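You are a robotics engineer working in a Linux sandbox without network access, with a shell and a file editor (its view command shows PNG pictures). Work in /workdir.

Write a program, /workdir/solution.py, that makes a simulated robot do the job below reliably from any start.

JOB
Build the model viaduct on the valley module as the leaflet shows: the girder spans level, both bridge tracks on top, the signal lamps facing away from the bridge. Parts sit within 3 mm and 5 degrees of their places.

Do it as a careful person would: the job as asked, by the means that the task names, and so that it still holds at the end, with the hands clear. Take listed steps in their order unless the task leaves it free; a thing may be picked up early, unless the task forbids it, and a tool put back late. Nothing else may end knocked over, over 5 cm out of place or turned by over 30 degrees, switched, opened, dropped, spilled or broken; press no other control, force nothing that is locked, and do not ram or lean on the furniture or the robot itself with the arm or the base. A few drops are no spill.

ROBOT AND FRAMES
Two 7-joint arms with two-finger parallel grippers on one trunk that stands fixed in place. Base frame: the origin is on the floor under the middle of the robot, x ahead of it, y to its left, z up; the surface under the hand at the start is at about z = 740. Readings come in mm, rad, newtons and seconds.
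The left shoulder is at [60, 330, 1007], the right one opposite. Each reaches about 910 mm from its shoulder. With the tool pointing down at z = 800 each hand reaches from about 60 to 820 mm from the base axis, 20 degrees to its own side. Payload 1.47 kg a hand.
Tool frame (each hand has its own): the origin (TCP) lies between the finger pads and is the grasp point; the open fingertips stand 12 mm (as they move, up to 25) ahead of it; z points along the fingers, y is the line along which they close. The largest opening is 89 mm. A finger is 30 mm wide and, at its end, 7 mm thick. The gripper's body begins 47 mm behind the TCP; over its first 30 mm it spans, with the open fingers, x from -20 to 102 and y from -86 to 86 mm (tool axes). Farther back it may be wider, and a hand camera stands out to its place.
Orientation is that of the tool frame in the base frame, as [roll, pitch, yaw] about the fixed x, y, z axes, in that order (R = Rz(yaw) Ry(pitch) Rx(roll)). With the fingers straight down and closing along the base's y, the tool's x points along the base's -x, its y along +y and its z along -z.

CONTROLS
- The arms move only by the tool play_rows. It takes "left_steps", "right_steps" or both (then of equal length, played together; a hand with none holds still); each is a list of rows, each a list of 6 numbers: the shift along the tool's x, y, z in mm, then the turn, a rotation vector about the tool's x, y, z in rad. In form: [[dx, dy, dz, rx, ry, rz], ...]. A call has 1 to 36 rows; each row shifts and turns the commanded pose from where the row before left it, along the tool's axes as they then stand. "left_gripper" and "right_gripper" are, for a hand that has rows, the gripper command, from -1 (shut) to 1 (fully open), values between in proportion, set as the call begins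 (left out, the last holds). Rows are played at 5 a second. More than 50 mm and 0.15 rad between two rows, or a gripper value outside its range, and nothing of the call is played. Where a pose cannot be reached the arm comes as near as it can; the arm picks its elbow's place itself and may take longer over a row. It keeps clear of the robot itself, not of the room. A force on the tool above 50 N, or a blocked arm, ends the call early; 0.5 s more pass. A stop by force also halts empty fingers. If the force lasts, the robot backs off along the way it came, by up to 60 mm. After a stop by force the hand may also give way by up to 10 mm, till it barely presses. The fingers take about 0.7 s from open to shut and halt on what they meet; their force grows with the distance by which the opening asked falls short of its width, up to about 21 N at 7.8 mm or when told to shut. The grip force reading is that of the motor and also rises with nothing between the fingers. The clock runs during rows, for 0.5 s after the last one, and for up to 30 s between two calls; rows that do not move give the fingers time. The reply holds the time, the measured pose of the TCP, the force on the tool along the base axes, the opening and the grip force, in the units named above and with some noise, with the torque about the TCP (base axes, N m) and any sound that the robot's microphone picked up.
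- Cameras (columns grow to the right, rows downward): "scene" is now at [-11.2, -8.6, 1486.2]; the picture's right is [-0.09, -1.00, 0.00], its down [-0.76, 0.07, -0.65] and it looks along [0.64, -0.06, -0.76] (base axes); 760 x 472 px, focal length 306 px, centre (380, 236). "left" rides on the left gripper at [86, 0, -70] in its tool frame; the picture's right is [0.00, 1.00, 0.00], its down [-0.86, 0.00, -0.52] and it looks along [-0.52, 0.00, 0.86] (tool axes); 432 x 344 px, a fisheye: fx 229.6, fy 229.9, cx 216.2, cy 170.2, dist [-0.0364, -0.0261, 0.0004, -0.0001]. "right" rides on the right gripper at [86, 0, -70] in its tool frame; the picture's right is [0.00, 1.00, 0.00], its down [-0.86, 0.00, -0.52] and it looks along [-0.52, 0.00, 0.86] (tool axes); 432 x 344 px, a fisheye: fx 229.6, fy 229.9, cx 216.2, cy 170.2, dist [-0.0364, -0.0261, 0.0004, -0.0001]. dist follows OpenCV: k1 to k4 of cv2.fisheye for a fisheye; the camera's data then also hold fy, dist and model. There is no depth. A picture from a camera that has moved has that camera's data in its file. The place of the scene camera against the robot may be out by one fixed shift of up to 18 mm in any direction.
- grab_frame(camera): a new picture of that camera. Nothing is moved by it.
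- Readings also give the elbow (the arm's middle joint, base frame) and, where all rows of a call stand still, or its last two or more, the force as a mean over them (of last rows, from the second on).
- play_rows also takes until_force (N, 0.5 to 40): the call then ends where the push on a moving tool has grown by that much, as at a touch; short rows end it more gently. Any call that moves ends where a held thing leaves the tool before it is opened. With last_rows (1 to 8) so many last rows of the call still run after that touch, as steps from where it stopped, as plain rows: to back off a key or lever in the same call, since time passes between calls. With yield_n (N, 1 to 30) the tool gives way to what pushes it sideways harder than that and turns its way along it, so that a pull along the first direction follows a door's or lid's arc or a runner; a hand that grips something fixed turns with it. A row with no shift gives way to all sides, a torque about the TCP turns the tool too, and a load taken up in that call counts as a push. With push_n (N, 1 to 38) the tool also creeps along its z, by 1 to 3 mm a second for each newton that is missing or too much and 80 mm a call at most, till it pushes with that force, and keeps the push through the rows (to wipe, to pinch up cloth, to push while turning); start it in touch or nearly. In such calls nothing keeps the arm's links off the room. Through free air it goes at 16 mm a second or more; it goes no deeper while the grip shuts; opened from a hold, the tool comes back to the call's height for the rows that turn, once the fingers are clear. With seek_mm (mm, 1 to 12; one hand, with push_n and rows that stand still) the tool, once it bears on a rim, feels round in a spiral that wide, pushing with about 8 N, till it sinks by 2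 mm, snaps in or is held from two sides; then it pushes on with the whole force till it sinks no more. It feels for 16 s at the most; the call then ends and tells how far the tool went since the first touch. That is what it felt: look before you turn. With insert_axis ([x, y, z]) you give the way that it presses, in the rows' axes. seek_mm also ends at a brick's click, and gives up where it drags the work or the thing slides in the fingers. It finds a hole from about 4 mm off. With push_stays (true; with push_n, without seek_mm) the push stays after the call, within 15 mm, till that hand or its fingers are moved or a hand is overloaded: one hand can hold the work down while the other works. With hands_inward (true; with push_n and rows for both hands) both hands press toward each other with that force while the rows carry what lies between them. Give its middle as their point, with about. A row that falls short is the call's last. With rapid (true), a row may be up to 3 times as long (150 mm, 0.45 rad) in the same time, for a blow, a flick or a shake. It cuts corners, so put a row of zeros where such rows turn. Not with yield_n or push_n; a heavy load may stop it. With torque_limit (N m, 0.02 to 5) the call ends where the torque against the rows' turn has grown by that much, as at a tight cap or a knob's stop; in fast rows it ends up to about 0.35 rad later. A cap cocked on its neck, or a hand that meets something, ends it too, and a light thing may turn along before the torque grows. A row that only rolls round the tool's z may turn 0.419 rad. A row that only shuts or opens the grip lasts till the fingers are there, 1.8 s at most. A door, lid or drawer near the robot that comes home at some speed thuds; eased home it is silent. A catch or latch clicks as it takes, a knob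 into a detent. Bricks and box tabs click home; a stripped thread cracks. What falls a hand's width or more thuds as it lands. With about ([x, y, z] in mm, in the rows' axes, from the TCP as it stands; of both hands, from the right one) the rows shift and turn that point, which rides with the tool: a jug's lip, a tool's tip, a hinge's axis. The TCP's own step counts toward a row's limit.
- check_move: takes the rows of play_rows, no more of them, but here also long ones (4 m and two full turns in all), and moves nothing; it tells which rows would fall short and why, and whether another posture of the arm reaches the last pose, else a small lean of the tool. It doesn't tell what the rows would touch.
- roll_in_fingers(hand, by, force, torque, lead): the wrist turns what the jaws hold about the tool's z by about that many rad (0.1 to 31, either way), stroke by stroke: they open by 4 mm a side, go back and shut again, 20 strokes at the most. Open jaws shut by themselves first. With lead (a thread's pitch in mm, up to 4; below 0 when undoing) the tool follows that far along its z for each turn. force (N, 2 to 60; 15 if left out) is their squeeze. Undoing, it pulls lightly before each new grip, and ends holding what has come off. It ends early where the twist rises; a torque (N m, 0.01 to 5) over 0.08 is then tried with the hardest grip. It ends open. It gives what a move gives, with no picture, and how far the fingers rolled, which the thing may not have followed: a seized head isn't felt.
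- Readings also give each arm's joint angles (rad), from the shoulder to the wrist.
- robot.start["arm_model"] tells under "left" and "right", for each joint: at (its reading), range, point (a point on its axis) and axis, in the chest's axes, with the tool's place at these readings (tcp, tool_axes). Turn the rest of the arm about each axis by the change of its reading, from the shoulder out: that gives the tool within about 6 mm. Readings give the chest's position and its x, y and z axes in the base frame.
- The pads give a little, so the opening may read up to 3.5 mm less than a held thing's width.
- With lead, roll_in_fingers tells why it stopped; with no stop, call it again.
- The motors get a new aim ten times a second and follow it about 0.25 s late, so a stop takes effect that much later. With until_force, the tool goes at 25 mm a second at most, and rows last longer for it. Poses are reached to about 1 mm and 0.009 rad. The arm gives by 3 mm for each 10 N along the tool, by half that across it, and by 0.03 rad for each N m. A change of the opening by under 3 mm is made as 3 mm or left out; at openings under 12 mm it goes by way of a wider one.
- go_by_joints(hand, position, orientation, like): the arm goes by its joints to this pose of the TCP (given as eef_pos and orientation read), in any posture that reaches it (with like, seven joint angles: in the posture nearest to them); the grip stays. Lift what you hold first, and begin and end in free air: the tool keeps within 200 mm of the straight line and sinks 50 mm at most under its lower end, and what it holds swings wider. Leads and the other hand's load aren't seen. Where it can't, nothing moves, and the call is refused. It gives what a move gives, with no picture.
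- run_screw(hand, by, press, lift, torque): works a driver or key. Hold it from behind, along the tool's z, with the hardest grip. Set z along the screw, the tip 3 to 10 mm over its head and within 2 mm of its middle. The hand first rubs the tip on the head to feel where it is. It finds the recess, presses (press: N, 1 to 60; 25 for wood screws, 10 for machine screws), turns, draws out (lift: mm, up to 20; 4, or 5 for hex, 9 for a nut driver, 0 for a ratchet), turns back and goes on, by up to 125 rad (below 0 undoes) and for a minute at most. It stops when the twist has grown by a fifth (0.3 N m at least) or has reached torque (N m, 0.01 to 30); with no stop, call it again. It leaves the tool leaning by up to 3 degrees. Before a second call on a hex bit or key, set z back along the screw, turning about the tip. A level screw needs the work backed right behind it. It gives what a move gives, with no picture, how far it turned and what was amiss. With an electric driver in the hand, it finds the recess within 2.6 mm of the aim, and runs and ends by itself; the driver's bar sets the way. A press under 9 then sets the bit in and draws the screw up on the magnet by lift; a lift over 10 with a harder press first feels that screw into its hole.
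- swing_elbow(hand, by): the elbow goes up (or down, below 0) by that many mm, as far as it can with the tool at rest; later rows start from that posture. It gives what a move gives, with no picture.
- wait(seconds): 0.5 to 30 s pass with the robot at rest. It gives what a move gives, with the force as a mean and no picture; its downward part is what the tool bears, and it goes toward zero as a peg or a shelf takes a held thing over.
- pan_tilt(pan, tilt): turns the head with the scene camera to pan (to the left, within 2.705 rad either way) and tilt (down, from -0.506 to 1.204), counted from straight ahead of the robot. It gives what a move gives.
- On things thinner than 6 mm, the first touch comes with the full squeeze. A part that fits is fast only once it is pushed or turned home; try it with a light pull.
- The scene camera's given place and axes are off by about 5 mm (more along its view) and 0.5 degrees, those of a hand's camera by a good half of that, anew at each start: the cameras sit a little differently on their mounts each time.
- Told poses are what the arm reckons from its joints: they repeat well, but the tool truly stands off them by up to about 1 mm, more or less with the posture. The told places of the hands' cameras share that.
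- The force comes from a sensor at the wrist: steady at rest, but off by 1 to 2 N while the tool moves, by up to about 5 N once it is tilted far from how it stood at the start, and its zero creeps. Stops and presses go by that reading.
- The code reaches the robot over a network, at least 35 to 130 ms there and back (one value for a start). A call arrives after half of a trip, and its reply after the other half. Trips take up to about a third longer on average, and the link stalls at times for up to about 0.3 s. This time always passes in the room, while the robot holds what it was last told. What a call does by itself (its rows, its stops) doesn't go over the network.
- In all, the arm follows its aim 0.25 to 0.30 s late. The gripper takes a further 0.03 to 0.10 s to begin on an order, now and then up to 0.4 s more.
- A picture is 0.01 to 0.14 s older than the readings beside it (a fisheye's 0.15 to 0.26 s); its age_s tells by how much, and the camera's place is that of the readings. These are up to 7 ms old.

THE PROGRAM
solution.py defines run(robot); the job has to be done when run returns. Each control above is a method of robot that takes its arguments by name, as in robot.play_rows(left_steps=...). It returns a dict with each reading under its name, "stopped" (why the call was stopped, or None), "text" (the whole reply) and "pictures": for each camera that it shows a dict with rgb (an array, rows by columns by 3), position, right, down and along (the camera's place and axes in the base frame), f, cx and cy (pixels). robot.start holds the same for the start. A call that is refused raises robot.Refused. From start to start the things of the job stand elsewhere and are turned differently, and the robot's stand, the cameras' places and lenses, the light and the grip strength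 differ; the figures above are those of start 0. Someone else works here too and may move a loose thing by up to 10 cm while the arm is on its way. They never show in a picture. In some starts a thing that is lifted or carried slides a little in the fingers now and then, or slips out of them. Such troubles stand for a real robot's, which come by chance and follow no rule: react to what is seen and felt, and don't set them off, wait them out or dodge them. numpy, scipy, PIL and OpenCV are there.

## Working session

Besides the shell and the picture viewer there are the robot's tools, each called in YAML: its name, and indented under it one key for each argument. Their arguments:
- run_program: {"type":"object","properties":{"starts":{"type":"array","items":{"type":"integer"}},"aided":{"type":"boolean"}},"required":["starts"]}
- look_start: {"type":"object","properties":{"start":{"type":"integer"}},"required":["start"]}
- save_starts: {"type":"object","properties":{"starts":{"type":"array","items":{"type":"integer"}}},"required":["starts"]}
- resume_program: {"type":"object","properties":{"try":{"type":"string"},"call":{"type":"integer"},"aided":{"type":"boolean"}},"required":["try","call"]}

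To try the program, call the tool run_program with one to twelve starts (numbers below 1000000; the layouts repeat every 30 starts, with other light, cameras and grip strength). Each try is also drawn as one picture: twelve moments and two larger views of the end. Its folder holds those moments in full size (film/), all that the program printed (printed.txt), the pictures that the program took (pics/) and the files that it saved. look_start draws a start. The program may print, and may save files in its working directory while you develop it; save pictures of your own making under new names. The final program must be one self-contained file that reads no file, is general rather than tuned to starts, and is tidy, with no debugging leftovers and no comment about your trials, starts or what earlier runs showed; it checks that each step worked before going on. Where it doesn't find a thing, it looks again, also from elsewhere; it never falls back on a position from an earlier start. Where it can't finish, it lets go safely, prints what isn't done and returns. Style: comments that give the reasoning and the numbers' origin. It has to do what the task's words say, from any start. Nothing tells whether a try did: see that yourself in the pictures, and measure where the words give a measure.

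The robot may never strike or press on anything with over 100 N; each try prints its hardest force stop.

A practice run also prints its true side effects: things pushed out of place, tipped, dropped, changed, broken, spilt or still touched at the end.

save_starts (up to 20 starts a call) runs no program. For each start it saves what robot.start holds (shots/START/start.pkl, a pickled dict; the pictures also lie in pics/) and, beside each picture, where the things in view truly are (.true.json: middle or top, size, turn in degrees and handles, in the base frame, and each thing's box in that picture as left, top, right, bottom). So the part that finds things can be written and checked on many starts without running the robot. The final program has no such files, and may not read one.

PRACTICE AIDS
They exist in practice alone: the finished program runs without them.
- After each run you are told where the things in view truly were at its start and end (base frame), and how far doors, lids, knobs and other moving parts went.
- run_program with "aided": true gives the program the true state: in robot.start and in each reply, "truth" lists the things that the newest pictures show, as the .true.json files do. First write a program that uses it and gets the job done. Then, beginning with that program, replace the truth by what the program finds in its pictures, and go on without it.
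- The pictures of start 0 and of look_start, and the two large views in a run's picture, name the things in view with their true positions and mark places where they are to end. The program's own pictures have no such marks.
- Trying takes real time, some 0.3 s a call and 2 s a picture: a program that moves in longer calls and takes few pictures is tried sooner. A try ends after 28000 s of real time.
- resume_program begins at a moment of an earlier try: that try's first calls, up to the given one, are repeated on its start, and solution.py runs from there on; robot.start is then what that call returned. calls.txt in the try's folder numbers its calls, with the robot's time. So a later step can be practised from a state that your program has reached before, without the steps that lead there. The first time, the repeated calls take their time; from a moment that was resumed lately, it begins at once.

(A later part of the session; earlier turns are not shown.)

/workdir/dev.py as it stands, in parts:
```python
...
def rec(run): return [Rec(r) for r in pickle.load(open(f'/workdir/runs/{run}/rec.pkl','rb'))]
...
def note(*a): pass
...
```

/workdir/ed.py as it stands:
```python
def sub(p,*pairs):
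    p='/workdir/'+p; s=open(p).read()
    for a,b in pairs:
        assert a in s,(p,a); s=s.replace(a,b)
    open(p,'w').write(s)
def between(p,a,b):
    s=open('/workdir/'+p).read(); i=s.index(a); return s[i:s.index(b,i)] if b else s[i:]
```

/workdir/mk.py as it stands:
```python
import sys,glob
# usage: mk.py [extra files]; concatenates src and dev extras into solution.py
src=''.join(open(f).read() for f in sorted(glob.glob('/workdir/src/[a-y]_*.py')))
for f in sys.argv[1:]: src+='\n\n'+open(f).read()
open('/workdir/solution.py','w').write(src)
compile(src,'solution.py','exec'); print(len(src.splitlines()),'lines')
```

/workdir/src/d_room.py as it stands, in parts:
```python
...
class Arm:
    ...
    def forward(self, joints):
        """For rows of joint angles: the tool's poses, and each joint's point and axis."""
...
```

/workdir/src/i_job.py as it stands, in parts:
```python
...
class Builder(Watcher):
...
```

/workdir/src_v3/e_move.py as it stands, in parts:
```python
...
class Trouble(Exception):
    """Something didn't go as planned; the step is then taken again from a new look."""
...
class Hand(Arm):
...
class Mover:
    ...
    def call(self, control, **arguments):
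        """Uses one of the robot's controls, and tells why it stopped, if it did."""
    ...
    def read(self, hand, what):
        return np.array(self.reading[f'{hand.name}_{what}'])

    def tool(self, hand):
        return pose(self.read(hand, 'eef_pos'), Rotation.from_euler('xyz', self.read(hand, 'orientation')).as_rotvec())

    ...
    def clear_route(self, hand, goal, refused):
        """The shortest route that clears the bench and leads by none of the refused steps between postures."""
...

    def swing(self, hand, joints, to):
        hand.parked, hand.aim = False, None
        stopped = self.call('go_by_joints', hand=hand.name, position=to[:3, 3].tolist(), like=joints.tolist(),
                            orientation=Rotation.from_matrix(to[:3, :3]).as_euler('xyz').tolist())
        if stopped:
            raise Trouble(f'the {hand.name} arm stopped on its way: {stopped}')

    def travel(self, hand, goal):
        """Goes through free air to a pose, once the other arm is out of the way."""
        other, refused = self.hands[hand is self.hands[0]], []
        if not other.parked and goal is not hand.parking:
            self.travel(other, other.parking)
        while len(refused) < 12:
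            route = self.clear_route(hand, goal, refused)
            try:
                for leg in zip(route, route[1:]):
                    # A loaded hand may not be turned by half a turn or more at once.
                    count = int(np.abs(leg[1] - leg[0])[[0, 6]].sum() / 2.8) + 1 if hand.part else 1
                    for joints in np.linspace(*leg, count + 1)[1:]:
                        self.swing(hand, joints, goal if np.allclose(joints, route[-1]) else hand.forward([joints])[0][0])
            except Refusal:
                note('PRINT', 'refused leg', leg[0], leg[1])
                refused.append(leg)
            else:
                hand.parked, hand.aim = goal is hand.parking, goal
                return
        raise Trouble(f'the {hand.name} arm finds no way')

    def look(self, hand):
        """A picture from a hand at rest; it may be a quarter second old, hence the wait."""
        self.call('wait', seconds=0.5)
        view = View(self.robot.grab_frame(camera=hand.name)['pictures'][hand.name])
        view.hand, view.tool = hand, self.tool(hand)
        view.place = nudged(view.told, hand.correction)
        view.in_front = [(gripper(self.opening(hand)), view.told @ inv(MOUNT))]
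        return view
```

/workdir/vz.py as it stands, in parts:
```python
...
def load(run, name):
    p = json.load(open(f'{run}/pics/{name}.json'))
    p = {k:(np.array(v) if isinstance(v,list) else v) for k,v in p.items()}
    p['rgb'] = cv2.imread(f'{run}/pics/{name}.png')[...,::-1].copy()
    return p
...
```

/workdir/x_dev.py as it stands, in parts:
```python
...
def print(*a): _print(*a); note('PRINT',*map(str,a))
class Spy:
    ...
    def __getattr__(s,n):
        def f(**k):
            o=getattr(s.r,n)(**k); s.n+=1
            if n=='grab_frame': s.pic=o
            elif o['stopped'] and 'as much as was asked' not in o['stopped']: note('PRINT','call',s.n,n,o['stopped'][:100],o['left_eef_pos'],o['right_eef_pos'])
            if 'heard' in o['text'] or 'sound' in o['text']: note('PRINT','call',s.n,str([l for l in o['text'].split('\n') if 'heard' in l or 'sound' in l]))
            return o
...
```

```bash
cd /workdir && export OMP_NUM_THREADS=1; (timeout 1500 python3 t27.py "range(12,23,2)" > o0 2>&1 &) ; (timeout 1500 python3 t27.py "range(11,23,2)" > o1 2>&1 &); python3 mk.py x_dev.py; cat notes.py fin.py; for r in 38 39 40 41 37; do echo == $r; grep -n "PRINT" runs/023_start$r/notes.txt | cut -c1-130 | head -12; done
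```

```text
1978 lines
import sys,re
# compact view of a run's notes
for run in sys.argv[1:]:
    t=open(f'/workdir/runs/{run}/notes.txt').read(); print(run[4:],end=': '); line=[]
    for b in re.split(r'\n(?=MOVE|PRINT|survey|module)',t):
        h=b.split('\n')[0].split(' | ')[0]; n=re.findall(r'#(\d+)',b)
        if h.startswith('MOVE'):
            w=h.split(); d=re.findall(r'down (\S+) \[\S+ \S+ (\S+)\] (True|False)',b)
            bad=[(a+'@' if a!='-1.50' else '')+z for a,z,s in d if s=='True']
            cf=[float(x) for x in re.findall(r'confirm [a-z ]+\[.*?\] (\S+)',b)]; nr=[float(x) for x in re.findall(r'near [a-z ]+(\S+)',b)]
            hs=re.findall(r'hold \[(.*?)\] \[(.*?)\] (\S+) ?(SLID)?',b); lf=re.findall(r'left \[(.*?)\] \[(.*?)\] (\S+)',b)
            s=f"{w[1][:3]}{w[-6][0]}{float(w[-4]):.0f}/{float(w[-3]):.0f}{'' if w[-2]=='True' else 'T'}#{n[0] if n else ''}"
            if bad: s+=' stuck '+','.join(bad)
            if cf and min(cf)<0.5: s+=f' conf {cf}'
            if nr and min(nr)<0.42: s+=f' near {min(nr)}'
            if any(x[3] for x in hs): s+=' SLID'+str([x[0] for x in hs if x[3]])
            if hs and min(float(x[2]) for x in hs)<0.55: s+=f' hold {min(float(x[2]) for x in hs)}'
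            for l in lf:
                if float(l[2])<0.64 or max(abs(float(v)) for v in (l[0]+' '+l[1]).split()[:5])>2: s+=f' LEFT({l[0]}|{l[1]}|{l[2]})'
            line.append(s if ' ' in s or 'T#' in s else '.')
        elif h.startswith('PRINT call') or h.startswith('module'): continue
        elif 'refused leg' in h: line.append('R')
        elif h.startswith('survey'):
            bl=[f'{a[:3]}{g}{x}{ok[0]}' for a,g,x,ok in re.findall(r'built ([a-z ]+)(\[.*?\]) (\S+) (\S+)',b) if float(x)<0.55 or ok!='True']
            fd=[f'{a[:3]}{x}'+(u.replace(' ',',') if not u.endswith(' 1.0]') else '') for a,x,u in re.findall(r'found ([a-z ]+)(\S+) \[.*?\] (\[.*?\])',b) if float(x)<0.6 or not u.endswith(' 1.0]')]+['P']*b.count('place')
            line.append('<S '+' '.join(bl+fd+re.findall(r'left \[.*?\] \[.*?\] (\S+)',b))+'>')
        elif h.strip(): line.append('<'+h[:90].replace('PRINT ','')+('#'+n[0] if n else '')+'>')
    print(' '.join(line))
# final truth of a recorded run against the seats; and where lost parts lie
exec(open('/workdir/dev.py').read())
import sys,os
for run in sys.argv[1:]:
    R=pickle.load(open(f'runs/{run}/rec.pkl','rb')); M=R[-1]['module']; Mt=on_table(round((M[0,3]-547)/50)*50+547,round((M[1,3]+40)/50)*50-40,0)
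    T=truths(R,range(len(R)-20,len(R))); o=[]; worst=0; n=0
    for t in T:
        k=KINDS[t['name']]; d,a=min((np.linalg.norm(apply(Mt@pose(at),k.middle)-t['centre']),abs((t['yaw']-a+90)%(360/len(k.turns))-90)) for kk,at,a in STEPS if kk is k)
        if d<6:
            n+=1; worst=max(worst,d)
            if d>2.2 or a>3 or t['tilt']>1: o.append(f"{k.name[:3]} {d:.1f} {a:.0f} t{t['tilt']}")
        elif t['tilt']>0 or t['foot_top_z'][0]>741: o.append(f"LIES {k.name[:3]} {np.array(t['centre'])-Mt[:3,3]} t{t['tilt']} y{t['yaw']}")
    print(run,n,f'{worst:.1f}',*o)
== 38
41:PRINT DROP tall pier [528.0 297.0 915.0]
42:PRINT the tall pier slipped out of the fingers | #45 | #46 | #47 | #48 | #49 | #50 | #51 | #52 | #53 | #54 | #55 | #56 | #57 | 
58:PRINT no tall pier lies within reach | #67 | #68 | #69 | #70 | #71 | #72 | #73 | #74 | #75 | #76 | #77 | #78 | #79 | #80 | #81 
74:PRINT no tall pier lies within reach | #89 | #90 | #91 | #92 | #93 | #94 | #95 | #96 | #97 | #98 | #99 | #100 | #101 | #102 | #
90:PRINT no tall pier lies within reach | #111 | #112 | #113 | #114 | #115 | #116 | #117 | #118 | #119 | #120 | #121 | #122 | #123
106:PRINT no tall pier lies within reach
107:PRINT Not done: step 4 (tall pier).
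108:PRINT Not done: step 5 (medium pier).
109:PRINT Not done: step 6 (girder span).
110:PRINT Not done: step 7 (girder span).
111:PRINT Not done: step 8 (girder span).
112:PRINT Not done: step 9 (girder span).
== 39
21:PRINT DROP abutment [766.0 225.0 848.0]
22:PRINT the abutment slipped out of the fingers | #24 | #25 | #26 | #27 | #28 | #29 | #30 | #31 | #32 | #33 | #34 | #35 | #36 | #
53:PRINT no abutment lies within reach | #63 | #64 | #65 | #66 | #67 | #68 | #69 | #70 | #71 | #72 | #73 | #74 | #75 | #76 | #77 |
69:PRINT no abutment lies within reach | #85 | #86 | #87 | #88 | #89 | #90 | #91 | #92 | #93 | #94 | #95 | #96 | #97 | #98 | #99 |
85:PRINT no abutment lies within reach | #107 | #108 | #109 | #110 | #111 | #112 | #113 | #114 | #115 | #116 | #117 | #118 | #119 
101:PRINT no abutment lies within reach
102:PRINT Not done: step 2 (abutment).
103:PRINT Not done: step 3 (short pier).
104:PRINT Not done: step 4 (tall pier).
105:PRINT Not done: step 5 (medium pier).
106:PRINT Not done: step 6 (girder span).
107:PRINT Not done: step 7 (girder span).
== 40
21:PRINT DROP abutment [592.0 199.0 894.0]
22:PRINT call 87 ['heard: thud']
23:PRINT the abutment slipped out of the fingers | #24 | #25 | #26 | #27 | #28 | #29 | #30 | #31 | #32 | #33 | #34 | #35 | #36 | #
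55:PRINT DROP abutment [652.0 -248.0 928.0]
56:PRINT the abutment slipped out of the fingers | #60 | #61 | #62 | #63 | #64 | #65 | #66 | #67 | #68 | #69 | #70 | #71 | #72 | #
88:PRINT DROP tall pier [782.0 203.0 960.0]
89:PRINT call 370 ['heard: thud']
90:PRINT the tall pier slipped out of the fingers | #97 | #98 | #99 | #100 | #101 | #102 | #103 | #104 | #105 | #106 | #107 | #108
106:PRINT no tall pier lies within reach | #119 | #120 | #121 | #122 | #123 | #124 | #125 | #126 | #127 | #128 | #129 | #130 | #13
122:PRINT no tall pier lies within reach | #141 | #142 | #143 | #144 | #145 | #146 | #147 | #148 | #149 | #150 | #151 | #152 | #15
138:PRINT no tall pier lies within reach | #163 | #164 | #165 | #166 | #167 | #168 | #169 | #170 | #171 | #172 | #173 | #174 | #17
154:PRINT no tall pier lies within reach
== 41
21:PRINT DROP abutment [677.0 379.0 887.0]
22:PRINT call 87 ['heard: thud']
23:PRINT the abutment slipped out of the fingers | #24 | #25 | #26 | #27 | #28 | #29 | #30 | #31 | #32 | #33 | #34 | #35 | #36 | #
61:PRINT not found: abutment | #93 | #94 | #95 | #96 | #97 | #98 | #99 | #100 | #101 | #102 | #103 | #104 | #105 | #106 | #107 | #
93:PRINT not found: abutment | #155 | #156 | #157 | #158 | #159 | #160 | #161 | #162 | #163 | #164 | #165 | #166 | #167 | #168 | #
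131:PRINT not found: abutment | #225 | #226 | #227 | #228 | #229 | #230 | #231 | #232 | #233 | #234 | #235 | #236 | #237 | #238 | 
163:PRINT not found: abutment
164:PRINT Not done: step 1 (abutment).
165:PRINT Not done: step 2 (abutment).
166:PRINT Not done: step 3 (short pier).
167:PRINT Not done: step 4 (tall pier).
168:PRINT Not done: step 5 (medium pier).
== 37
34:PRINT DROP abutment [677.0 -427.0 863.0]
35:PRINT call 144 ['heard: thud']
36:PRINT the abutment slipped out of the fingers | #37 | #38 | #39 | #40 | #41 | #42 | #43 | #44 | #45 | #46 | #47 | #48 | #49 | #
66:PRINT the abutment did not stay where it was put | #78 | #79 | #80 | #81 | #82 | #83 | #84 | #85 | #86 | #87 | #88 | #89 | #90 
86:PRINT call 389 play_rows stopped in row 5 (left hand): the held thing left the tool; the commanded pose is now the measured o [
87:PRINT the abutment slipped out of the fingers | #103 | #104 | #105 | #106 | #107 | #108 | #109 | #110 | #111 | #112 | #113 | #1
132:PRINT call 594 go_by_joints stopped (left hand): the held thing left the tool; the commanded pose is now the measured one [625
133:PRINT the tall pier slipped out of the fingers | #153 | #154 | #155 | #156 | #157 | #158 | #159 | #160 | #161 | #162 | #163 | 
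156:PRINT no tall pier lies within reach | #190 | #191 | #192 | #193 | #194 | #195 | #196 | #197 | #198 | #199 | #200 | #201 | #20
179:PRINT no tall pier lies within reach | #227 | #228 | #229 | #230 | #231 | #232 | #233 | #234 | #235 | #236 | #237 | #238 | #23
202:PRINT no tall pier lies within reach | #264 | #265 | #266 | #267 | #268 | #269 | #270 | #271 | #272 | #273 | #274 | #275 | #27
222:PRINT no tall pier lies within reach
```

resume_program:
  try: "023_start38"
  call: 186
  aided: true

```text
start 38: the program ran to its end; ended at 1112 s after 555 calls; force stops 0; side effects: none; picture: runs/026_start38/film.png
truly, at the start (base frame, mm): short stone pier middle [642.0, -318.0, 774.0], turned 44.0 degrees; tall stone pier middle [532.0, 300.0, 790.0], turned -159.0 degrees; medium stone pier middle [743.0, 241.0, 782.0], turned 4.0 degrees; stone abutment middle [728.0, 321.0, 770.0], turned -138.0 degrees; bridge track middle [492.0, 81.0, 745.0], turned -92.0 degrees; track signal middle [568.0, 238.0, 781.0], turned -171.0 degrees; stone abutment middle [495.0, -324.0, 770.0], turned -51.0 degrees; bridge track middle [484.0, -141.0, 745.0], turned -88.0 degrees; track signal middle [574.0, -325.0, 781.0], turned 166.0 degrees; girder span middle [554.0, 147.0, 750.0], turned -85.0 degrees; girder span middle [550.0, 18.0, 750.0], turned -89.0 degrees; girder span middle [542.0, -140.0, 750.0], turned -96.0 degrees; girder span middle [753.0, -355.0, 750.0], turned -43.0 degrees; valley module middle [647.0, -40.0, 808.0], turned -90.0 degrees; wheelset middle [530.0, 374.0, 754.0], turned -90.0 degrees; viaduct leaflet middle [782.0, -40.0, 885.0], turned -90.0 degrees
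truly, at the end (base frame, mm): short stone pier middle [647.0, 48.0, 820.0], turned 90.0 degrees; tall stone pier middle [647.0, -41.0, 804.0], turned -90.0 degrees; medium stone pier middle [647.0, -129.0, 812.0], turned 90.0 degrees; stone abutment middle [647.0, 136.0, 842.0], turned 90.0 degrees; bridge track middle [647.0, 49.0, 868.0], turned -90.0 degrees; track signal middle [614.0, 169.0, 909.0], turned 90.0 degrees; stone abutment middle [647.0, -216.0, 842.0], turned -90.0 degrees; bridge track middle [647.0, -129.0, 868.0], turned -90.0 degrees; track signal middle [680.0, -249.0, 909.0], turned -91.0 degrees; girder span middle [647.0, 92.0, 858.0], turned -90.0 degrees; girder span middle [647.0, 3.0, 858.0], turned -90.0 degrees; girder span middle [647.0, -84.0, 858.0], turned -90.0 degrees; girder span middle [647.0, -172.0, 858.0], turned -90.0 degrees; green lead middle [364.0, -519.0, 743.0]; green plug middle [478.0, -490.0, 746.0], turned -90.0 degrees; green plug middle [478.0, -548.0, 746.0], turned -90.0 degrees
the left arm finds no way
```

resume_program:
  try: "023_start39"
  call: 248
  aided: true

```text
start 39: the program ran to its end; ended at 1307 s after 566 calls; force stops 0; side effects: none; picture: runs/027_start39/film.png
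truly, at the start (base frame, mm): short stone pier middle [486.0, -386.0, 774.0], turned -88.0 degrees; tall stone pier middle [494.0, 278.0, 790.0], turned 11.0 degrees; medium stone pier middle [593.0, 248.0, 782.0], turned 25.0 degrees; stone abutment middle [767.0, 221.0, 770.0], turned 125.0 degrees; bridge track middle [459.0, 63.0, 745.0], turned -89.0 degrees; track signal middle [485.0, 209.0, 781.0], turned -165.0 degrees; stone abutment middle [464.0, -326.0, 770.0], turned 59.0 degrees; bridge track middle [466.0, -130.0, 745.0], turned -86.0 degrees; track signal middle [600.0, -360.0, 781.0], turned -173.0 degrees; girder span middle [651.0, 340.0, 750.0], turned 4.0 degrees; girder span middle [514.0, 58.0, 750.0], turned -97.0 degrees; girder span middle [554.0, -155.0, 750.0], turned 72.0 degrees; girder span middle [691.0, -329.0, 750.0], turned -9.0 degrees; valley module middle [647.0, -40.0, 808.0], turned -90.0 degrees; green plug middle [478.0, -490.0, 746.0], turned -90.0 degrees; green lead middle [364.0, -519.0, 743.0]
truly, at the end (base frame, mm): short stone pier middle [647.0, 47.0, 820.0], turned 90.0 degrees; tall stone pier middle [647.0, -40.0, 804.0], turned -90.0 degrees; medium stone pier middle [647.0, -129.0, 812.0], turned 90.0 degrees; stone abutment middle [647.0, -216.0, 842.0], turned -91.0 degrees; bridge track middle [647.0, 48.0, 868.0], turned -90.0 degrees; track signal middle [614.0, 168.0, 909.0], turned 90.0 degrees; stone abutment middle [647.0, 135.0, 842.0], turned 90.0 degrees; bridge track middle [647.0, -129.0, 868.0], turned -90.0 degrees; track signal middle [680.0, -249.0, 909.0], turned -91.0 degrees; girder span middle [648.0, 91.0, 858.0], turned 90.0 degrees; girder span middle [647.0, 3.0, 858.0],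 turned -90.0 degrees; girder span middle [647.0, -84.0, 858.0], turned 90.0 degrees; girder span middle [647.0, -172.0, 858.0], turned -90.0 degrees; green lead middle [364.0, -519.0, 743.0]; green plug middle [478.0, -490.0, 746.0], turned -90.0 degrees; green plug middle [478.0, -548.0, 746.0], turned -90.0 degrees
```

```bash
cd /workdir && python3 notes.py 026_start38 027_start39; grep -A2 -n "MOVE" runs/026_start38/notes.txt | head -12 | cut -c1-260;  grep -n "PRINT" runs/026_start38/notes.txt | head -20 | cut -c1-200; grep -v refused runs/026_start38/calls.txt | sed -n 186,200p | cut -c1-200; sort -n o0 o1
```

```text
start38: <S tal0.79[-1.0,-0.0,0.0] 0.80 0.81 0.72 0.77> tall36/30T#29 . . R R R R R R R R R R R R <the left arm finds no way> R R . . . . . . . . . <S >
start39: <S abu0.83[-1.0,0.0,-0.0] 0.85 0.78> abul38/45T#25 hold 0.45 abur38/0#31 stuck 8.4,9.8 SLID['-0.9 0.1 -12.1'] . tall38/20#48 SLID['-1.5 1.0 -0.4'] . R R . . . . . . . . <S >
24:MOVE tall pier left 4.84 35.90 30.02 False 447.00 | #29 | near tall pier 0.76 | near signal 0.77 | near girder span 0.62
25-  confirm tall pier [1.0 1.0] 0.77 | #30
26-  confirm tall pier [0.8 0.8] 0.75
--
30:MOVE tall pier right 0.45 38 0.00 True 510.10 | #35 | near girder span 0.85 | near signal 0.82 | near bridge track 0.81 | near tall pier 0.87
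31-  confirm tall pier [0.3 0.3] 0.87
32-  shut 37.60 28.40 [0.2 0.3 -0.3] | #36 | hold [-0.9 0.2 -0.2] [0.1 0.3 0.1] 0.71  | #37 | hold [-1.5 -0.3 -0.3] [0.1 0.5 0.1] 0.75  | off [-1.6 -0.2 127.6] [1.6 6.9 -0.5]
--
36:MOVE medium pier left 1.51 24 20.00 True 548.80 | #41 | near medium pier 0.80 | near signal 0.78
37-  confirm medium pier [0.1 0.2] 0.80 | #42
38-  confirm medium pier [0.4 0.0] 0.78
--
40:PRINT refused leg [0.0 0.5 0.0 1.1 0.3 1.5 1.6] [0.7 0.8 0.0 0.9 -0.3 1.2 -2.3]
41:PRINT refused leg [0.4 0.7 0.0 1.0 0.0 1.3 -0.4] [0.7 0.8 0.0 0.9 -0.3 1.2 -2.3]
42:PRINT refused leg [0.4 0.7 0.0 1.0 0.0 1.3 -0.4] [0.8 0.6 0.0 0.9 -0.3 1.4 -2.3]
43:PRINT refused leg [0.4 0.7 0.0 1.0 0.0 1.3 -0.4] [0.7 0.5 0.0 1.1 -0.2 1.3 -2.4]
44:PRINT refused leg [0.4 0.7 0.0 0.8 0.0 1.5 -0.4] [0.7 0.8 0.0 0.9 -0.3 1.2 -2.3]
45:PRINT refused leg [0.4 0.7 0.0 0.8 0.0 1.5 -0.4] [0.8 0.6 0.0 0.9 -0.3 1.4 -2.3]
46:PRINT refused leg [0.4 0.7 0.0 0.8 0.0 1.5 -0.4] [0.7 0.5 0.0 1.1 -0.2 1.3 -2.4]
47:PRINT refused leg [0.4 0.7 0.0 0.8 0.0 1.5 -0.4] [0.8 0.6 0.0 1.2 -0.3 1.1 -2.3]
48:PRINT refused leg [0.4 0.4 0.0 1.1 0.0 1.5 -0.3] [0.7 0.8 0.0 0.9 -0.3 1.2 -2.3]
49:PRINT refused leg [0.4 0.4 0.0 1.1 0.0 1.5 -0.3] [0.7 0.5 0.0 1.1 -0.2 1.3 -2.4]
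50:PRINT refused leg [0.4 0.4 0.0 1.1 0.0 1.5 -0.3] [0.8 0.6 0.0 0.9 -0.3 1.4 -2.3]
51:PRINT refused leg [0.4 0.4 0.0 1.1 0.0 1.5 -0.3] [0.8 0.6 0.0 1.2 -0.3 1.1 -2.3]
52:PRINT the left arm finds no way
53:PRINT refused leg [0.4 0.4 0.0 1.1 0.0 1.5 -0.3] [0.6 0.8 0.5 1.2 -0.5 0.9 -2.8]
54:PRINT refused leg [0.4 0.4 0.0 1.1 0.0 1.5 -0.3] [0.6 0.8 0.5 1.0 -0.4 1.1 -2.9] | #44 | hold [-0.1 -0.6 -0.3] [-0.2 0.4 0.0] 0.69  | near girder span 0.88 | near signal 0.77 | near bridge track 0.
186 284.0 s grab_frame
187 286.6 s go_by_joints
188 287.4 s go_by_joints
189 288.4 s pan_tilt
190 289.5 s wait
191 289.5 s grab_frame
192 293.2 s go_by_joints
193 294.2 s wait
194 294.3 s grab_frame
195 296.0 s play_rows
196 298.7 s go_by_joints
197 300.9 s go_by_joints
198 301.9 s wait
199 302.0 s grab_frame
200 304.1 s go_by_joints
11 021_start35 111 sig [-199  240    7] t89 MISS d505 place180 2/2 187s
12 023_start36 80 med [ 84 399  11] t88 OK 0.76 d2 t88 9/9 62s
13 023_start36 594 sig [-26 235   6] t96 MISS d437 place35 2/2 132s
14 023_start37 37 abu [  63 -408   12] t90 OK 0.82 d1 t88 12/12 272s
15 023_start37 78 abu [-107  162   12] t90 OK 0.84 d2 t90 12/12 162s
16 023_start37 103 abu [-104  159   12] t90 OK 0.84 d2 t91 12/12 161s
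17 023_start37 153 med [-139  362   15] t83 OK 0.80 d1 t83 10/10 84s
17 023_start37 153 tal [ 36 447  20] t78 OK 0.81 d2 t78 10/10 84s
18 023_start38 45 tal [-52 373  11] t89 OK 0.81 d1 t89 10/10 49s
19 023_start39 24 abu [ 91 265  12] t90 OK 0.82 d1 t90 13/13 196s
20 023_start40 60 abu [   2 -175  111] t8 OK 0.63 d5 t10 12/12 118s
21 023_start40 97 tal [143 264  11] t89 OK 0.76 d1 t89 10/10 103s
22 023_start41 24 abu [ 91 506  14] t87 OK 0.74 d3 t84 13/13 211s
```

```bash
cd /workdir && grep -i refus runs/026_start38/calls.txt | cut -c1-400 | head -5; grep -h "refused leg" runs/02[1-7]*/notes.txt | cut -c1-90 | sort | uniq -c | sort -rn | head -30; sed -n 39,60p runs/026_start38/notes.txt | cut -c1-150 | grep -v refused
```

```text
      1 PRINT refused leg [0.4 0.7 0.0 1.0 0.0 1.3 -0.4] [0.8 0.6 0.0 0.9 -0.3 1.4 -2.3]
      1 PRINT refused leg [0.4 0.7 0.0 1.0 0.0 1.3 -0.4] [0.7 0.8 0.0 0.9 -0.3 1.2 -2.3]
      1 PRINT refused leg [0.4 0.7 0.0 1.0 0.0 1.3 -0.4] [0.7 0.5 0.0 1.1 -0.2 1.3 -2.4]
      1 PRINT refused leg [0.4 0.7 0.0 0.8 0.0 1.5 -0.4] [0.8 0.6 0.0 1.2 -0.3 1.1 -2.3]
      1 PRINT refused leg [0.4 0.7 0.0 0.8 0.0 1.5 -0.4] [0.8 0.6 0.0 0.9 -0.3 1.4 -2.3]
      1 PRINT refused leg [0.4 0.7 0.0 0.8 0.0 1.5 -0.4] [0.7 0.8 0.0 0.9 -0.3 1.2 -2.3]
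      1 PRINT refused leg [0.4 0.7 0.0 0.8 0.0 1.5 -0.4] [0.7 0.5 0.0 1.1 -0.2 1.3 -2.4]
      1 PRINT refused leg [0.4 0.4 0.0 1.1 0.0 1.5 -0.3] [0.8 0.6 0.0 1.2 -0.3 1.1 -2.3]
      1 PRINT refused leg [0.4 0.4 0.0 1.1 0.0 1.5 -0.3] [0.8 0.6 0.0 0.9 -0.3 1.4 -2.3]
      1 PRINT refused leg [0.4 0.4 0.0 1.1 0.0 1.5 -0.3] [0.7 0.8 0.0 0.9 -0.3 1.2 -2.3]
      1 PRINT refused leg [0.4 0.4 0.0 1.1 0.0 1.5 -0.3] [0.7 0.5 0.0 1.1 -0.2 1.3 -2.4]
      1 PRINT refused leg [0.4 0.4 0.0 1.1 0.0 1.5 -0.3] [0.6 0.8 0.5 1.2 -0.5 0.9 -2.8]
      1 PRINT refused leg [0.4 0.4 0.0 1.1 0.0 1.5 -0.3] [0.6 0.8 0.5 1.0 -0.4 1.1 -2.9] | #44 | h
      1 PRINT refused leg [0.3 0.5 0.0 1.4 0.0 1.1 -0.2] [0.7 0.8 0.0 0.9 -0.3 1.1 -2.3] | #57 | h
      1 PRINT refused leg [0.0 0.5 0.0 1.1 0.3 1.5 1.6] [0.7 0.8 0.0 0.9 -0.3 1.2 -2.3]
      1 PRINT refused leg [0.0 0.1 0.0 1.9 0.4 1.0 1.9] [0.7 0.8 0.0 0.9 -0.3 1.1 -2.3]
  shut 23.90 28.10 [0.0 -1.0 0.1] | #43 | hold [-0.1 -0.8 0.0] [-0.2 0.2 0.1] 0.78 
PRINT the left arm finds no way
  down [0.8 -1.0 -0.5] | #45 | #46
  left [-0.1 -1.0 -0.4] [0.2 -0.0 0.5] 0.81
MOVE medium pier right 0.52 38 10.00 True 611.30 | #47 | near girder span 0.94 | near signal 0.72 | near bridge track 0.74 | near medium pier 0.82
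  confirm medium pier [0.4 0.3] 0.82 | #48
  confirm medium pier [0.4 0.3] 0.83
  shut 37.60 27.70 [-0.3 0.4 -0.1] | #49 | hold [-0.4 -0.4 -0.2] [0.0 0.3 0.2] 0.87  | #50 | hold [-0.4 -0.4 -0.0] [-0.1 0.3 -0.2] 0.78  | off [-0.7 -
```

```bash
cd /workdir && python3 - <<'E'
from ed import *
sub('src/e_move.py',("""            except Refusal:
                note('PRINT', 'refused leg', leg[0], leg[1])""","""            except Refusal as refusal:
                note('PRINT', 'refused leg', leg[0], leg[1], str(refusal))"""))
E
python3 - <<'E'
exec(open('/workdir/dev.py').read())
R=rec('026_start38'); print([(i,R[i]['call']) for i in (41,42,43,44)]); r=R[43]; print(r['tool'],r['hold'],r['module'])
E
sed -n 330,375p runs/026_start38/calls.txt | tr '\n' ';'
```

```text
[(41, 161), (42, 164), (43, 168), (44, 178)]
[[ -0.1   1.    0.  743.2]
 [  0.9   0.1  -0.3 245.5]
 [ -0.3   0.   -0.9 827.1]
 [  0.    0.    0.    1. ]] [[ 0.   0.9 -0.3 25.9]
 [ 1.   0.   0.  -0. ]
 [ 0.  -0.3 -0.9 83.4]
 [ 0.   0.   0.   1. ]] [[  1.   -0.    0.  647.2]
 [  0.    1.    0.  -40.2]
 [  0.    0.    1.  740. ]
 [  0.    0.    0.    1. ]]
330 532.9 s play_rows;331 533.9 s wait;332 534.0 s grab_frame;333 537.8 s play_rows;334 539.8 s play_rows;335 541.1 s play_rows;336 543.1 s play_rows;337 544.1 s go_by_joints;338 545.1 s wait;339 545.2 s grab_frame;340 547.7 s go_by_joints;341 548.8 s wait;342 548.8 s grab_frame;343 551.1 s play_rows;344 554.2 s go_by_joints;345 559.0 s go_by_joints;346 560.0 s wait;347 560.1 s grab_frame;348 561.2 s play_rows;349 562.3 s wait;350 562.4 s grab_frame;351 565.0 s play_rows;352 566.6 s play_rows;353 567.7 s wait;354 567.7 s grab_frame;355 570.3 s play_rows;356 571.6 s go_by_joints;357 575.0 s go_by_joints;358 576.6 s go_by_joints;359 578.4 s go_by_joints;360 580.3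 s wait;361 584.4 s go_by_joints;362 585.6 s go_by_joints;363 586.7 s wait;364 586.7 s grab_frame;365 592.9 s play_rows;366 596.1 s play_rows;367 597.6 s play_rows;368 599.2 s play_rows;369 601.2 s play_rows;370 602.5 s go_by_joints;371 603.6 s wait;372 603.6 s grab_frame;373 606.3 s go_by_joints;374 608.6 s go_by_joints;375 609.6 s wait;
```

```bash
cd /workdir && cat > x_t.py <<'E'
def run(robot):
    b=Builder(robot); h=b.hands[0]; print(b.read(h,'joint angles'),b.tool(h)[:3,3])
    for q in ([0.7,0.8,0,0.9,-0.3,1.2,-2.3],[0.7,0.5,0,1.1,-0.2,1.3,-2.4],[0.7,0.8,0,0.9,-0.3,1.2,-1.5],[0.7,0.8,0,0.9,-0.3,1.2,-2.3]):
        q=np.array(q); T=h.forward([q])[0][0]
        try: b.swing(h,q,T); print('ok',q,T[:3,3].round(),b.read(h,'joint angles'))
        except Trouble as t: print(q,T[:3,3].round(),t)
E
python3 mk.py x_t.py; python3 - <<'E'
exec(open('/workdir/dev.py').read())
st=pickle.load(open('shots/8/start.pkl','rb')); h=Hand(st,'left'); print(h.limits)
for q in ([0.0,0.5,0.0,1.1,0.3,1.5,1.6],[0.4,0.4,0,1.1,0,1.5,-0.3],[0.7,0.8,0,0.9,-0.3,1.2,-2.3]): print(h.forward([np.array(q)])[0][0].round(2)[:3].tolist())
E
```

```text
1952 lines
[[-3.1  3.1]
 [-2.   2.1]
 [-3.1  3.1]
 [-0.1  3.2]
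 [-3.1  3.1]
 [-1.7  3.1]
 [-3.1  3.1]]
[[-0.04, 1.0, 0.04, 678.0], [0.95, 0.05, -0.29, 258.39], [-0.3, 0.03, -0.95, 1073.64]]
[[0.76, -0.64, 0.13, 620.71], [-0.64, -0.77, -0.06, 92.57], [0.13, -0.04, -0.99, 1124.19]]
[[-0.93, -0.07, 0.36, 657.3], [-0.06, 1.0, 0.05, -95.09], [-0.37, 0.03, -0.93, 993.53]]
```

resume_program:
  try: "026_start38"
  call: 359

```text
start 38: the program ran to its end; ended at 581 s after 4 calls; force stops 0; side effects: vd pier medium is still touched; picture: runs/028_start38/film.png
truly, at the start (base frame, mm): short stone pier middle [642.0, -318.0, 774.0], turned 44.0 degrees; tall stone pier middle [532.0, 300.0, 790.0], turned -159.0 degrees; medium stone pier middle [743.0, 241.0, 782.0], turned 4.0 degrees; stone abutment middle [728.0, 321.0, 770.0], turned -138.0 degrees; bridge track middle [492.0, 81.0, 745.0], turned -92.0 degrees; track signal middle [568.0, 238.0, 781.0], turned -171.0 degrees; stone abutment middle [495.0, -324.0, 770.0], turned -51.0 degrees; bridge track middle [484.0, -141.0, 745.0], turned -88.0 degrees; track signal middle [574.0, -325.0, 781.0], turned 166.0 degrees; girder span middle [554.0, 147.0, 750.0], turned -85.0 degrees; girder span middle [550.0, 18.0, 750.0], turned -89.0 degrees; girder span middle [542.0, -140.0, 750.0], turned -96.0 degrees; girder span middle [753.0, -355.0, 750.0], turned -43.0 degrees; valley module middle [647.0, -40.0, 808.0], turned -90.0 degrees; wheelset middle [530.0, 374.0, 754.0], turned -90.0 degrees; viaduct leaflet middle [782.0, -40.0, 885.0], turned -90.0 degrees
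truly, at the end (base frame, mm): short stone pier middle [647.0, 47.0, 820.0], turned 90.0 degrees; tall stone pier middle [647.0, -40.0, 804.0], turned -90.0 degrees; medium stone pier middle [664.0, -93.0, 948.0], turned 94.0 degrees; stone abutment middle [647.0, 136.0, 842.0], turned 91.0 degrees; bridge track middle [492.0, 81.0, 745.0], turned -92.0 degrees; track signal middle [568.0, 238.0, 781.0], turned -171.0 degrees; stone abutment middle [647.0, -216.0, 842.0], turned -90.0 degrees; bridge track middle [484.0, -141.0, 745.0], turned -88.0 degrees; track signal middle [574.0, -325.0, 781.0], turned 166.0 degrees; girder span middle [554.0, 147.0, 750.0], turned -85.0 degrees; girder span middle [550.0, 18.0, 750.0], turned -89.0 degrees; girder span middle [542.0, -140.0, 750.0], turned -96.0 degrees; girder span middle [753.0, -355.0, 750.0], turned -43.0 degrees; viaduct leaflet middle [782.0, -40.0, 885.0], turned -90.0 degrees; valley module middle [647.0, -40.0, 808.0], turned -90.0 degrees; green lead middle [364.0, -519.0, 743.0]
[ 0.374  0.412  0.056  1.134  0.016  1.459 -0.304] [ 619.5   75.6 1106.3]
[ 0.7  0.8  0.   0.9 -0.3  1.2 -2.3] [657. -95. 994.] go_by_joints was refused: it found no way there; nothing moved
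[ 0.7  0.5  0.   1.1 -0.2  1.3 -2.4] [ 596.  -65. 1089.] go_by_joints was refused: it found no way there; nothing moved
ok [ 0.7  0.8  0.   0.9 -0.3  1.2 -1.5] [657. -95. 994.] [ 0.686  0.805  0.024  0.894 -0.316  1.206 -1.497]
ok [ 0.7  0.8  0.   0.9 -0.3  1.2 -2.3] [657. -95. 994.] [ 0.677  0.803  0.047  0.895 -0.339  1.206 -2.286]
```

```bash
cd /workdir && python3 - <<'E'
from ed import *
s=open('src/e_move.py').read()
a=s.index("    def swing(self"); b=s.index("    def look(self")
s=s[:a]+'''    def swing(self, hand, begin, end, to=None):
        """Goes from one posture to another. The robot may refuse a wide turn, most of all with a load, and yet take its halves."""
        hand.parked, hand.aim = False, None
        to = hand.forward([end])[0][0] if to is None else to
        try:
            stopped = self.call('go_by_joints', hand=hand.name, position=to[:3, 3].tolist(), like=end.tolist(),
                                orientation=Rotation.from_matrix(to[:3, :3]).as_euler('xyz').tolist())
        except Refusal:
            if np.abs(end - begin).max() < 0.6:
                raise
            self.swing(hand, begin, (begin + end) / 2)
            self.swing(hand, (begin + end) / 2, end, to)
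        else:
            if stopped:
                raise Trouble(f'the {hand.name} arm stopped on its way: {stopped}')

    def travel(self, hand, goal):
        """Goes through free air to a pose, once the other arm is out of the way."""
        other, refused = self.hands[hand is self.hands[0]], []
        if not other.parked and goal is not hand.parking:
            self.travel(other, other.parking)
        while len(refused) < 12:
            route = self.clear_route(hand, goal, refused)
            try:
                for leg in zip(route, route[1:]):
                    self.swing(hand, *leg, goal if leg[1] is route[-1] else None)
            except Refusal as refusal:
                note('PRINT', 'refused leg', leg[0], leg[1], str(refusal))
                refused.append(leg)
            else:
                hand.parked, hand.aim = goal is hand.parking, goal
                return
        raise Trouble(f'the {hand.name} arm finds no way')

'''+s[b:]
open('src/e_move.py','w').write(s)
E
python3 mk.py x_dev.py; sed -i 's/            o=getattr(s.r,n)(\*\*k); s.n+=1/            try: o=getattr(s.r,n)(**k); s.n+=1\n            except s.Refused: note("refused"); raise/' x_dev.py; python3 mk.py x_dev.py
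```

```text
1984 lines
1985 lines
```

resume_program:
  try: "023_start40"
  call: 380
  aided: true

```text
start 40: the program ran to its end; ended at 1494 s after 563 calls; force stops 0; side effects: none; picture: runs/029_start40/film.png
truly, at the start (base frame, mm): short stone pier middle [602.0, -392.0, 774.0], turned -7.0 degrees; tall stone pier middle [786.0, 202.0, 790.0], turned -117.0 degrees; medium stone pier middle [695.0, 216.0, 782.0], turned -112.0 degrees; stone abutment middle [590.0, 203.0, 770.0], turned 123.0 degrees; bridge track middle [485.0, 28.0, 745.0], turned -99.0 degrees; track signal middle [503.0, 176.0, 781.0], turned 147.0 degrees; stone abutment middle [713.0, -360.0, 770.0], turned 93.0 degrees; bridge track middle [476.0, -178.0, 745.0], turned -88.0 degrees; track signal middle [459.0, -317.0, 781.0], turned -168.0 degrees; girder span middle [559.0, 79.0, 750.0], turned -90.0 degrees; girder span middle [547.0, -30.0, 750.0], turned -90.0 degrees; girder span middle [535.0, -147.0, 750.0], turned 92.0 degrees; girder span middle [512.0, -404.0, 750.0], turned 45.0 degrees; valley module middle [647.0, -90.0, 808.0], turned -90.0 degrees; green plug middle [478.0, -540.0, 746.0], turned -90.0 degrees
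truly, at the end (base frame, mm): short stone pier middle [647.0, -2.0, 820.0], turned -90.0 degrees; tall stone pier middle [647.0, -91.0, 804.0], turned 90.0 degrees; medium stone pier middle [647.0, -178.0, 812.0], turned -90.0 degrees; stone abutment middle [647.0, 86.0, 842.0], turned 90.0 degrees; bridge track middle [648.0, -1.0, 868.0], turned -90.0 degrees; track signal middle [614.0, 119.0, 909.0], turned 91.0 degrees; stone abutment middle [647.0, -266.0, 842.0], turned -90.0 degrees; bridge track middle [647.0, -179.0, 868.0], turned -90.0 degrees; track signal middle [680.0, -299.0, 909.0], turned -90.0 degrees; girder span middle [647.0, 42.0, 858.0], turned -90.0 degrees; girder span middle [647.0, -46.0, 858.0], turned -90.0 degrees; girder span middle [647.0, -134.0, 858.0], turned 90.0 degrees; girder span middle [647.0, -222.0, 858.0], turned 90.0 degrees; green lead middle [364.0, -569.0, 743.0]; green plug middle [478.0, -540.0, 746.0], turned -90.0 degrees; wheelset middle [530.0, 456.0, 754.0], turned -90.0 degrees
```

resume_program:
  try: "023_start41"
  call: 97
  aided: true

```text
start 41: the program ran to its end; ended at 2591 s after 1415 calls; force stops 0; side effects: none; picture: runs/030_start41/film.png
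truly, at the start (base frame, mm): short stone pier middle [490.0, -243.0, 774.0], turned 38.0 degrees; tall stone pier middle [479.0, 242.0, 790.0], turned 116.0 degrees; medium stone pier middle [568.0, 338.0, 782.0], turned -124.0 degrees; stone abutment middle [677.0, 379.0, 770.0], turned -118.0 degrees; bridge track middle [437.0, 60.0, 745.0], turned -95.0 degrees; track signal middle [405.0, 213.0, 781.0], turned 177.0 degrees; stone abutment middle [541.0, -322.0, 770.0], turned -155.0 degrees; bridge track middle [424.0, -141.0, 745.0], turned -84.0 degrees; track signal middle [417.0, -286.0, 781.0], turned -152.0 degrees; girder span middle [501.0, 138.0, 750.0], turned -93.0 degrees; girder span middle [499.0, 7.0, 750.0], turned -97.0 degrees; girder span middle [513.0, -97.0, 750.0], turned -93.0 degrees; girder span middle [460.0, -354.0, 750.0], turned 132.0 degrees; valley module middle [597.0, -40.0, 808.0], turned -90.0 degrees; green plug middle [428.0, -490.0, 746.0], turned -90.0 degrees; viaduct leaflet middle [732.0, -40.0, 885.0], turned -90.0 degrees
truly, at the end (base frame, mm): short stone pier middle [572.0, 39.0, 820.0], turned 96.0 degrees; tall stone pier middle [580.0, -49.0, 804.0], turned 95.0 degrees; medium stone pier middle [588.0, -136.0, 812.0], turned -85.0 degrees; stone abutment middle [597.0, -223.0, 842.0], turned -85.0 degrees; bridge track middle [573.0, 40.0, 868.0], turned -85.0 degrees; track signal middle [528.0, 157.0, 909.0], turned 95.0 degrees; stone abutment middle [564.0, 126.0, 842.0], turned 95.0 degrees; bridge track middle [589.0, -137.0, 868.0], turned -84.0 degrees; track signal middle [633.0, -254.0, 909.0], turned -85.0 degrees; girder span middle [584.0, -92.0, 858.0], turned -84.0 degrees; girder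 span middle [577.0, -5.0, 858.0], turned -85.0 degrees; girder span middle [568.0, 83.0, 858.0], turned -85.0 degrees; girder span middle [593.0, -180.0, 858.0], turned 96.0 degrees; green lead middle [314.0, -519.0, 743.0]; green plug middle [428.0, -490.0, 746.0], turned -90.0 degrees; green plug middle [428.0, -548.0, 746.0], turned -90.0 degrees
the abutment did not follow the fingers
the abutment did not follow the fingers
the abutment did not follow the fingers
the abutment does not go in
the module is no longer where it was
the girder span did not follow the fingers
```

```bash
cd /workdir && python3 notes.py 029_start40 030_start41; grep -n "^survey\|^MOVE\|^PRINT" runs/030_start41/notes.txt | cut -c1-110 | head -50; cat mv.py | head -20
```

```text
start40: <S tal0.75[-1.0,0.0,0.0] 0.67 0.75 0.82 0.78> tall0/20T#29 LEFT(0.7 -2.3 -1.7|-0.7 -0.3 -0.4|0.74) tall38/10T#33 SLID['-0.0 -0.6 -2.3', '-0.1 -0.0 0.3'] tall38/45T#40 . . . . . . . brir31/0#98 SLID['0.1 0.1 -1.5'] . . <S >
start41: <S abu0.61[-1.0,0.0,0.1] abu0.66[-1.0,0.0,0.0] P P P 0.53 0.43 0.67> abul0/20T#36 LEFT(-5.4 -0.3 -3.4|-2.4 7.9 -1.2|0.34) LEFT(-0.1 -4.5 0.3|2.0 3.0 2.8|0.29) <the abutment did not follow the fingers#42> <S abu0.61[-1.0,0.1,0.0] abu0.66[-1.0,0.0,0.1] P P P 0.44 0.43 0.65> abul0/20T#77 LEFT(0.8 0.8 -1.2|5.5 0.8 -0.7|0.24) LEFT(0.6 -0.4 -0.4|-2.2 -0.2 -3.0|0.20) <the abutment did not follow the fingers#83> <S abu0.77[-1.0,0.0,0.1] 0.68> abul0/35T#105 LEFT(0.5 -1.0 -0.2|-1.6 -1.0 -1.8|0.22) LEFT(0.6 -0.7 -0.4|-0.4 -0.4 -2.3|0.23) <the abutment did not follow the fingers#111> <S abu0.79[-1.0,-0.0,0.1] 0.67> abur38/10T#133 . girl3/10T#150 abul38/10T#158 abul38/60T#164 abur38/0#170 stuck 9.3,9.2,9.0,9.4,9.3,9.2,8.8,9.2 <the abutment does not go in#182> <S > <the module is no longer where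 it was#205> <S > . . . . girl28/0#253 SLID['-0.4 0.0 1.7'] girl0/35T#261 LEFT(-0.9 -4.5 -1.3|38.3 -0.1 -0.4|0.47) LEFT(-1.3 -9.8 -3.9|16.8 -1.3 0.2|0.45) <the girder span did not follow the fingers#267> <S > girl3/10T#287 . . . . . sigl14/0#331 stuck 7.3 . <S >
3:survey 20 [597.1 -39.9] -0.00 0.85
24:MOVE abutment left 5.13 0 20.00 False 398.70 | #36 | near abutment 0.75
29:PRINT the abutment did not follow the fingers | #42 | #43 | #44 | #45 | #46 | #47 | #48 | #49 | #50 | #51 |
30:survey 20 [597.1 -39.9] -0.00 0.84
51:MOVE abutment left 7.11 0 20.00 False 670.20 | #77 | near abutment 0.74
56:PRINT the abutment did not follow the fingers | #83 | #84 | #85 | #86 | #87 | #88 | #89 | #90 | #91 | #92 |
57:survey 20 [597.1 -39.8] -0.00 0.85
72:MOVE abutment left 9.61 0 35.00 False 860.60 | #105 | near abutment 0.78
77:PRINT the abutment did not follow the fingers | #111 | #112 | #113 | #114 | #115 | #116 | #117 | #118 | #11
78:survey 20 [597.1 -40.0] -0.00 0.84
93:MOVE abutment right 1.22 38 10.02 False 1056.50 | #133 | near girder span 0.91 | near signal 0.67 | near ab
100:MOVE abutment left 0.88 38 0.00 True 1140.10 | #141 | near girder span 0.90 | near girder span 0.86 | near
108:MOVE girder span left 2.38 3.10 9.95 False 1203.80 | #150 | near girder span 0.84 | near girder span 0.92 
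115:MOVE abutment left 5.02 38 10.03 False 1280.10 | #158 | near abutment 0.77
121:MOVE abutment left 3.82 38 59.73 False 1335.10 | #164 | near girder span 0.85 | near short pier 0.80 | nea
127:MOVE abutment right 0.83 38 0.00 True 1383.90 | #170 | near girder span 0.79 | near short pier 0.79 | near
140:PRINT the abutment does not go in | #182 | hold [-0.6 0.5 0.3] [-0.1 -0.4 0.1] 0.86  | near girder span 0.
143:survey 20 [595.6 -44.9] -0.00 0.38
144:PRINT the module is no longer where it was | #205
146:survey 20 [580.4 -48.2] 0.09 0.82
160:MOVE abutment right 0.88 38 0.03 True 1685.40 | #226 | near girder span 0.85 | near short pier 0.77 | near
167:MOVE short pier right 0.49 38 0.04 True 1751.20 | #233 | near short pier 0.87 | near girder span 0.84 | ne
174:MOVE tall pier left 0.40 38 0.04 True 1794.30 | #240 | near signal 0.84 | near tall pier 0.89 | near mediu
180:MOVE medium pier left 0.76 38 9.82 True 1842.20 | #246 | near medium pier 0.85 | near girder span 0.75
187:MOVE girder span left 0.27 28 0.03 True 1892.80 | #253 | near signal 0.86 | near girder span 0.85
195:MOVE girder span left 8.70 0 35.00 False 1941.70 | #261 | near signal 0.81 | near girder span 0.77
200:PRINT the girder span did not follow the fingers | #267 | #268 | #269 | #270 | #271 | #272 | #273 | #274 |
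201:survey 20 [580.4 -48.0] 0.09 0.82
215:MOVE girder span left 4.36 3.10 10.01 False 2078.30 | #287 | near girder span 0.88 | near signal 0.78 | ne
221:MOVE girder span left 2.13 3.10 10.00 True 2147.80 | #293 | near girder span 0.84 | near bridge track 0.77
229:MOVE girder span right 0.36 28 0.00 True 2197.20 | #301 | near bridge track 0.79 | near bridge track 0.80 
237:MOVE girder span right 0.27 28 0.02 True 2250.00 | #309 | near signal 0.79 | near girder span 0.88
245:MOVE bridge track left 1.14 30.80 0.02 True 2296.80 | #317 | near signal 0.66 | near bridge track 0.84
252:MOVE bridge track right 1.14 30.80 0.17 True 2344.10 | #324 | near bridge track 0.84
259:MOVE signal left 0.42 14 0.05 True 2392.10 | #331 | near signal 0.77
267:MOVE signal right 0.42 14 0.03 True 2443.60 | #339 | near signal 0.82
274:survey 20 [580.4 -48.1] 0.09 0.84
# when did loose parts truly move, other than in a hand
exec(open('/workdir/dev.py').read())
import sys
for run in sys.argv[1:]:
    R=pickle.load(open(f'runs/{run}/rec.pkl','rb')); o=[]; seen=set()
    for i,r in enumerate(R):
        P=[(a,apply(w,BYNAME[a].middle)) for a,w,_ in r['parts']]
        if len(P)+bool(r['held'])<13: continue
        for t in r['truth'] or []:
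            if t['name'] in KINDS and KINDS[t['name']].name!=r['held'] and tuple(t['centre']) not in seen:
                d=min(np.linalg.norm(c-t['centre']) for a,c in P if a==KINDS[t['name']].name)
                if d>3: o.append(f"#{i} {KINDS[t['name']].name[:3]} {d:.0f}"); seen.add(tuple(t['centre']))
    print(run,*o,sep=' | ')
```

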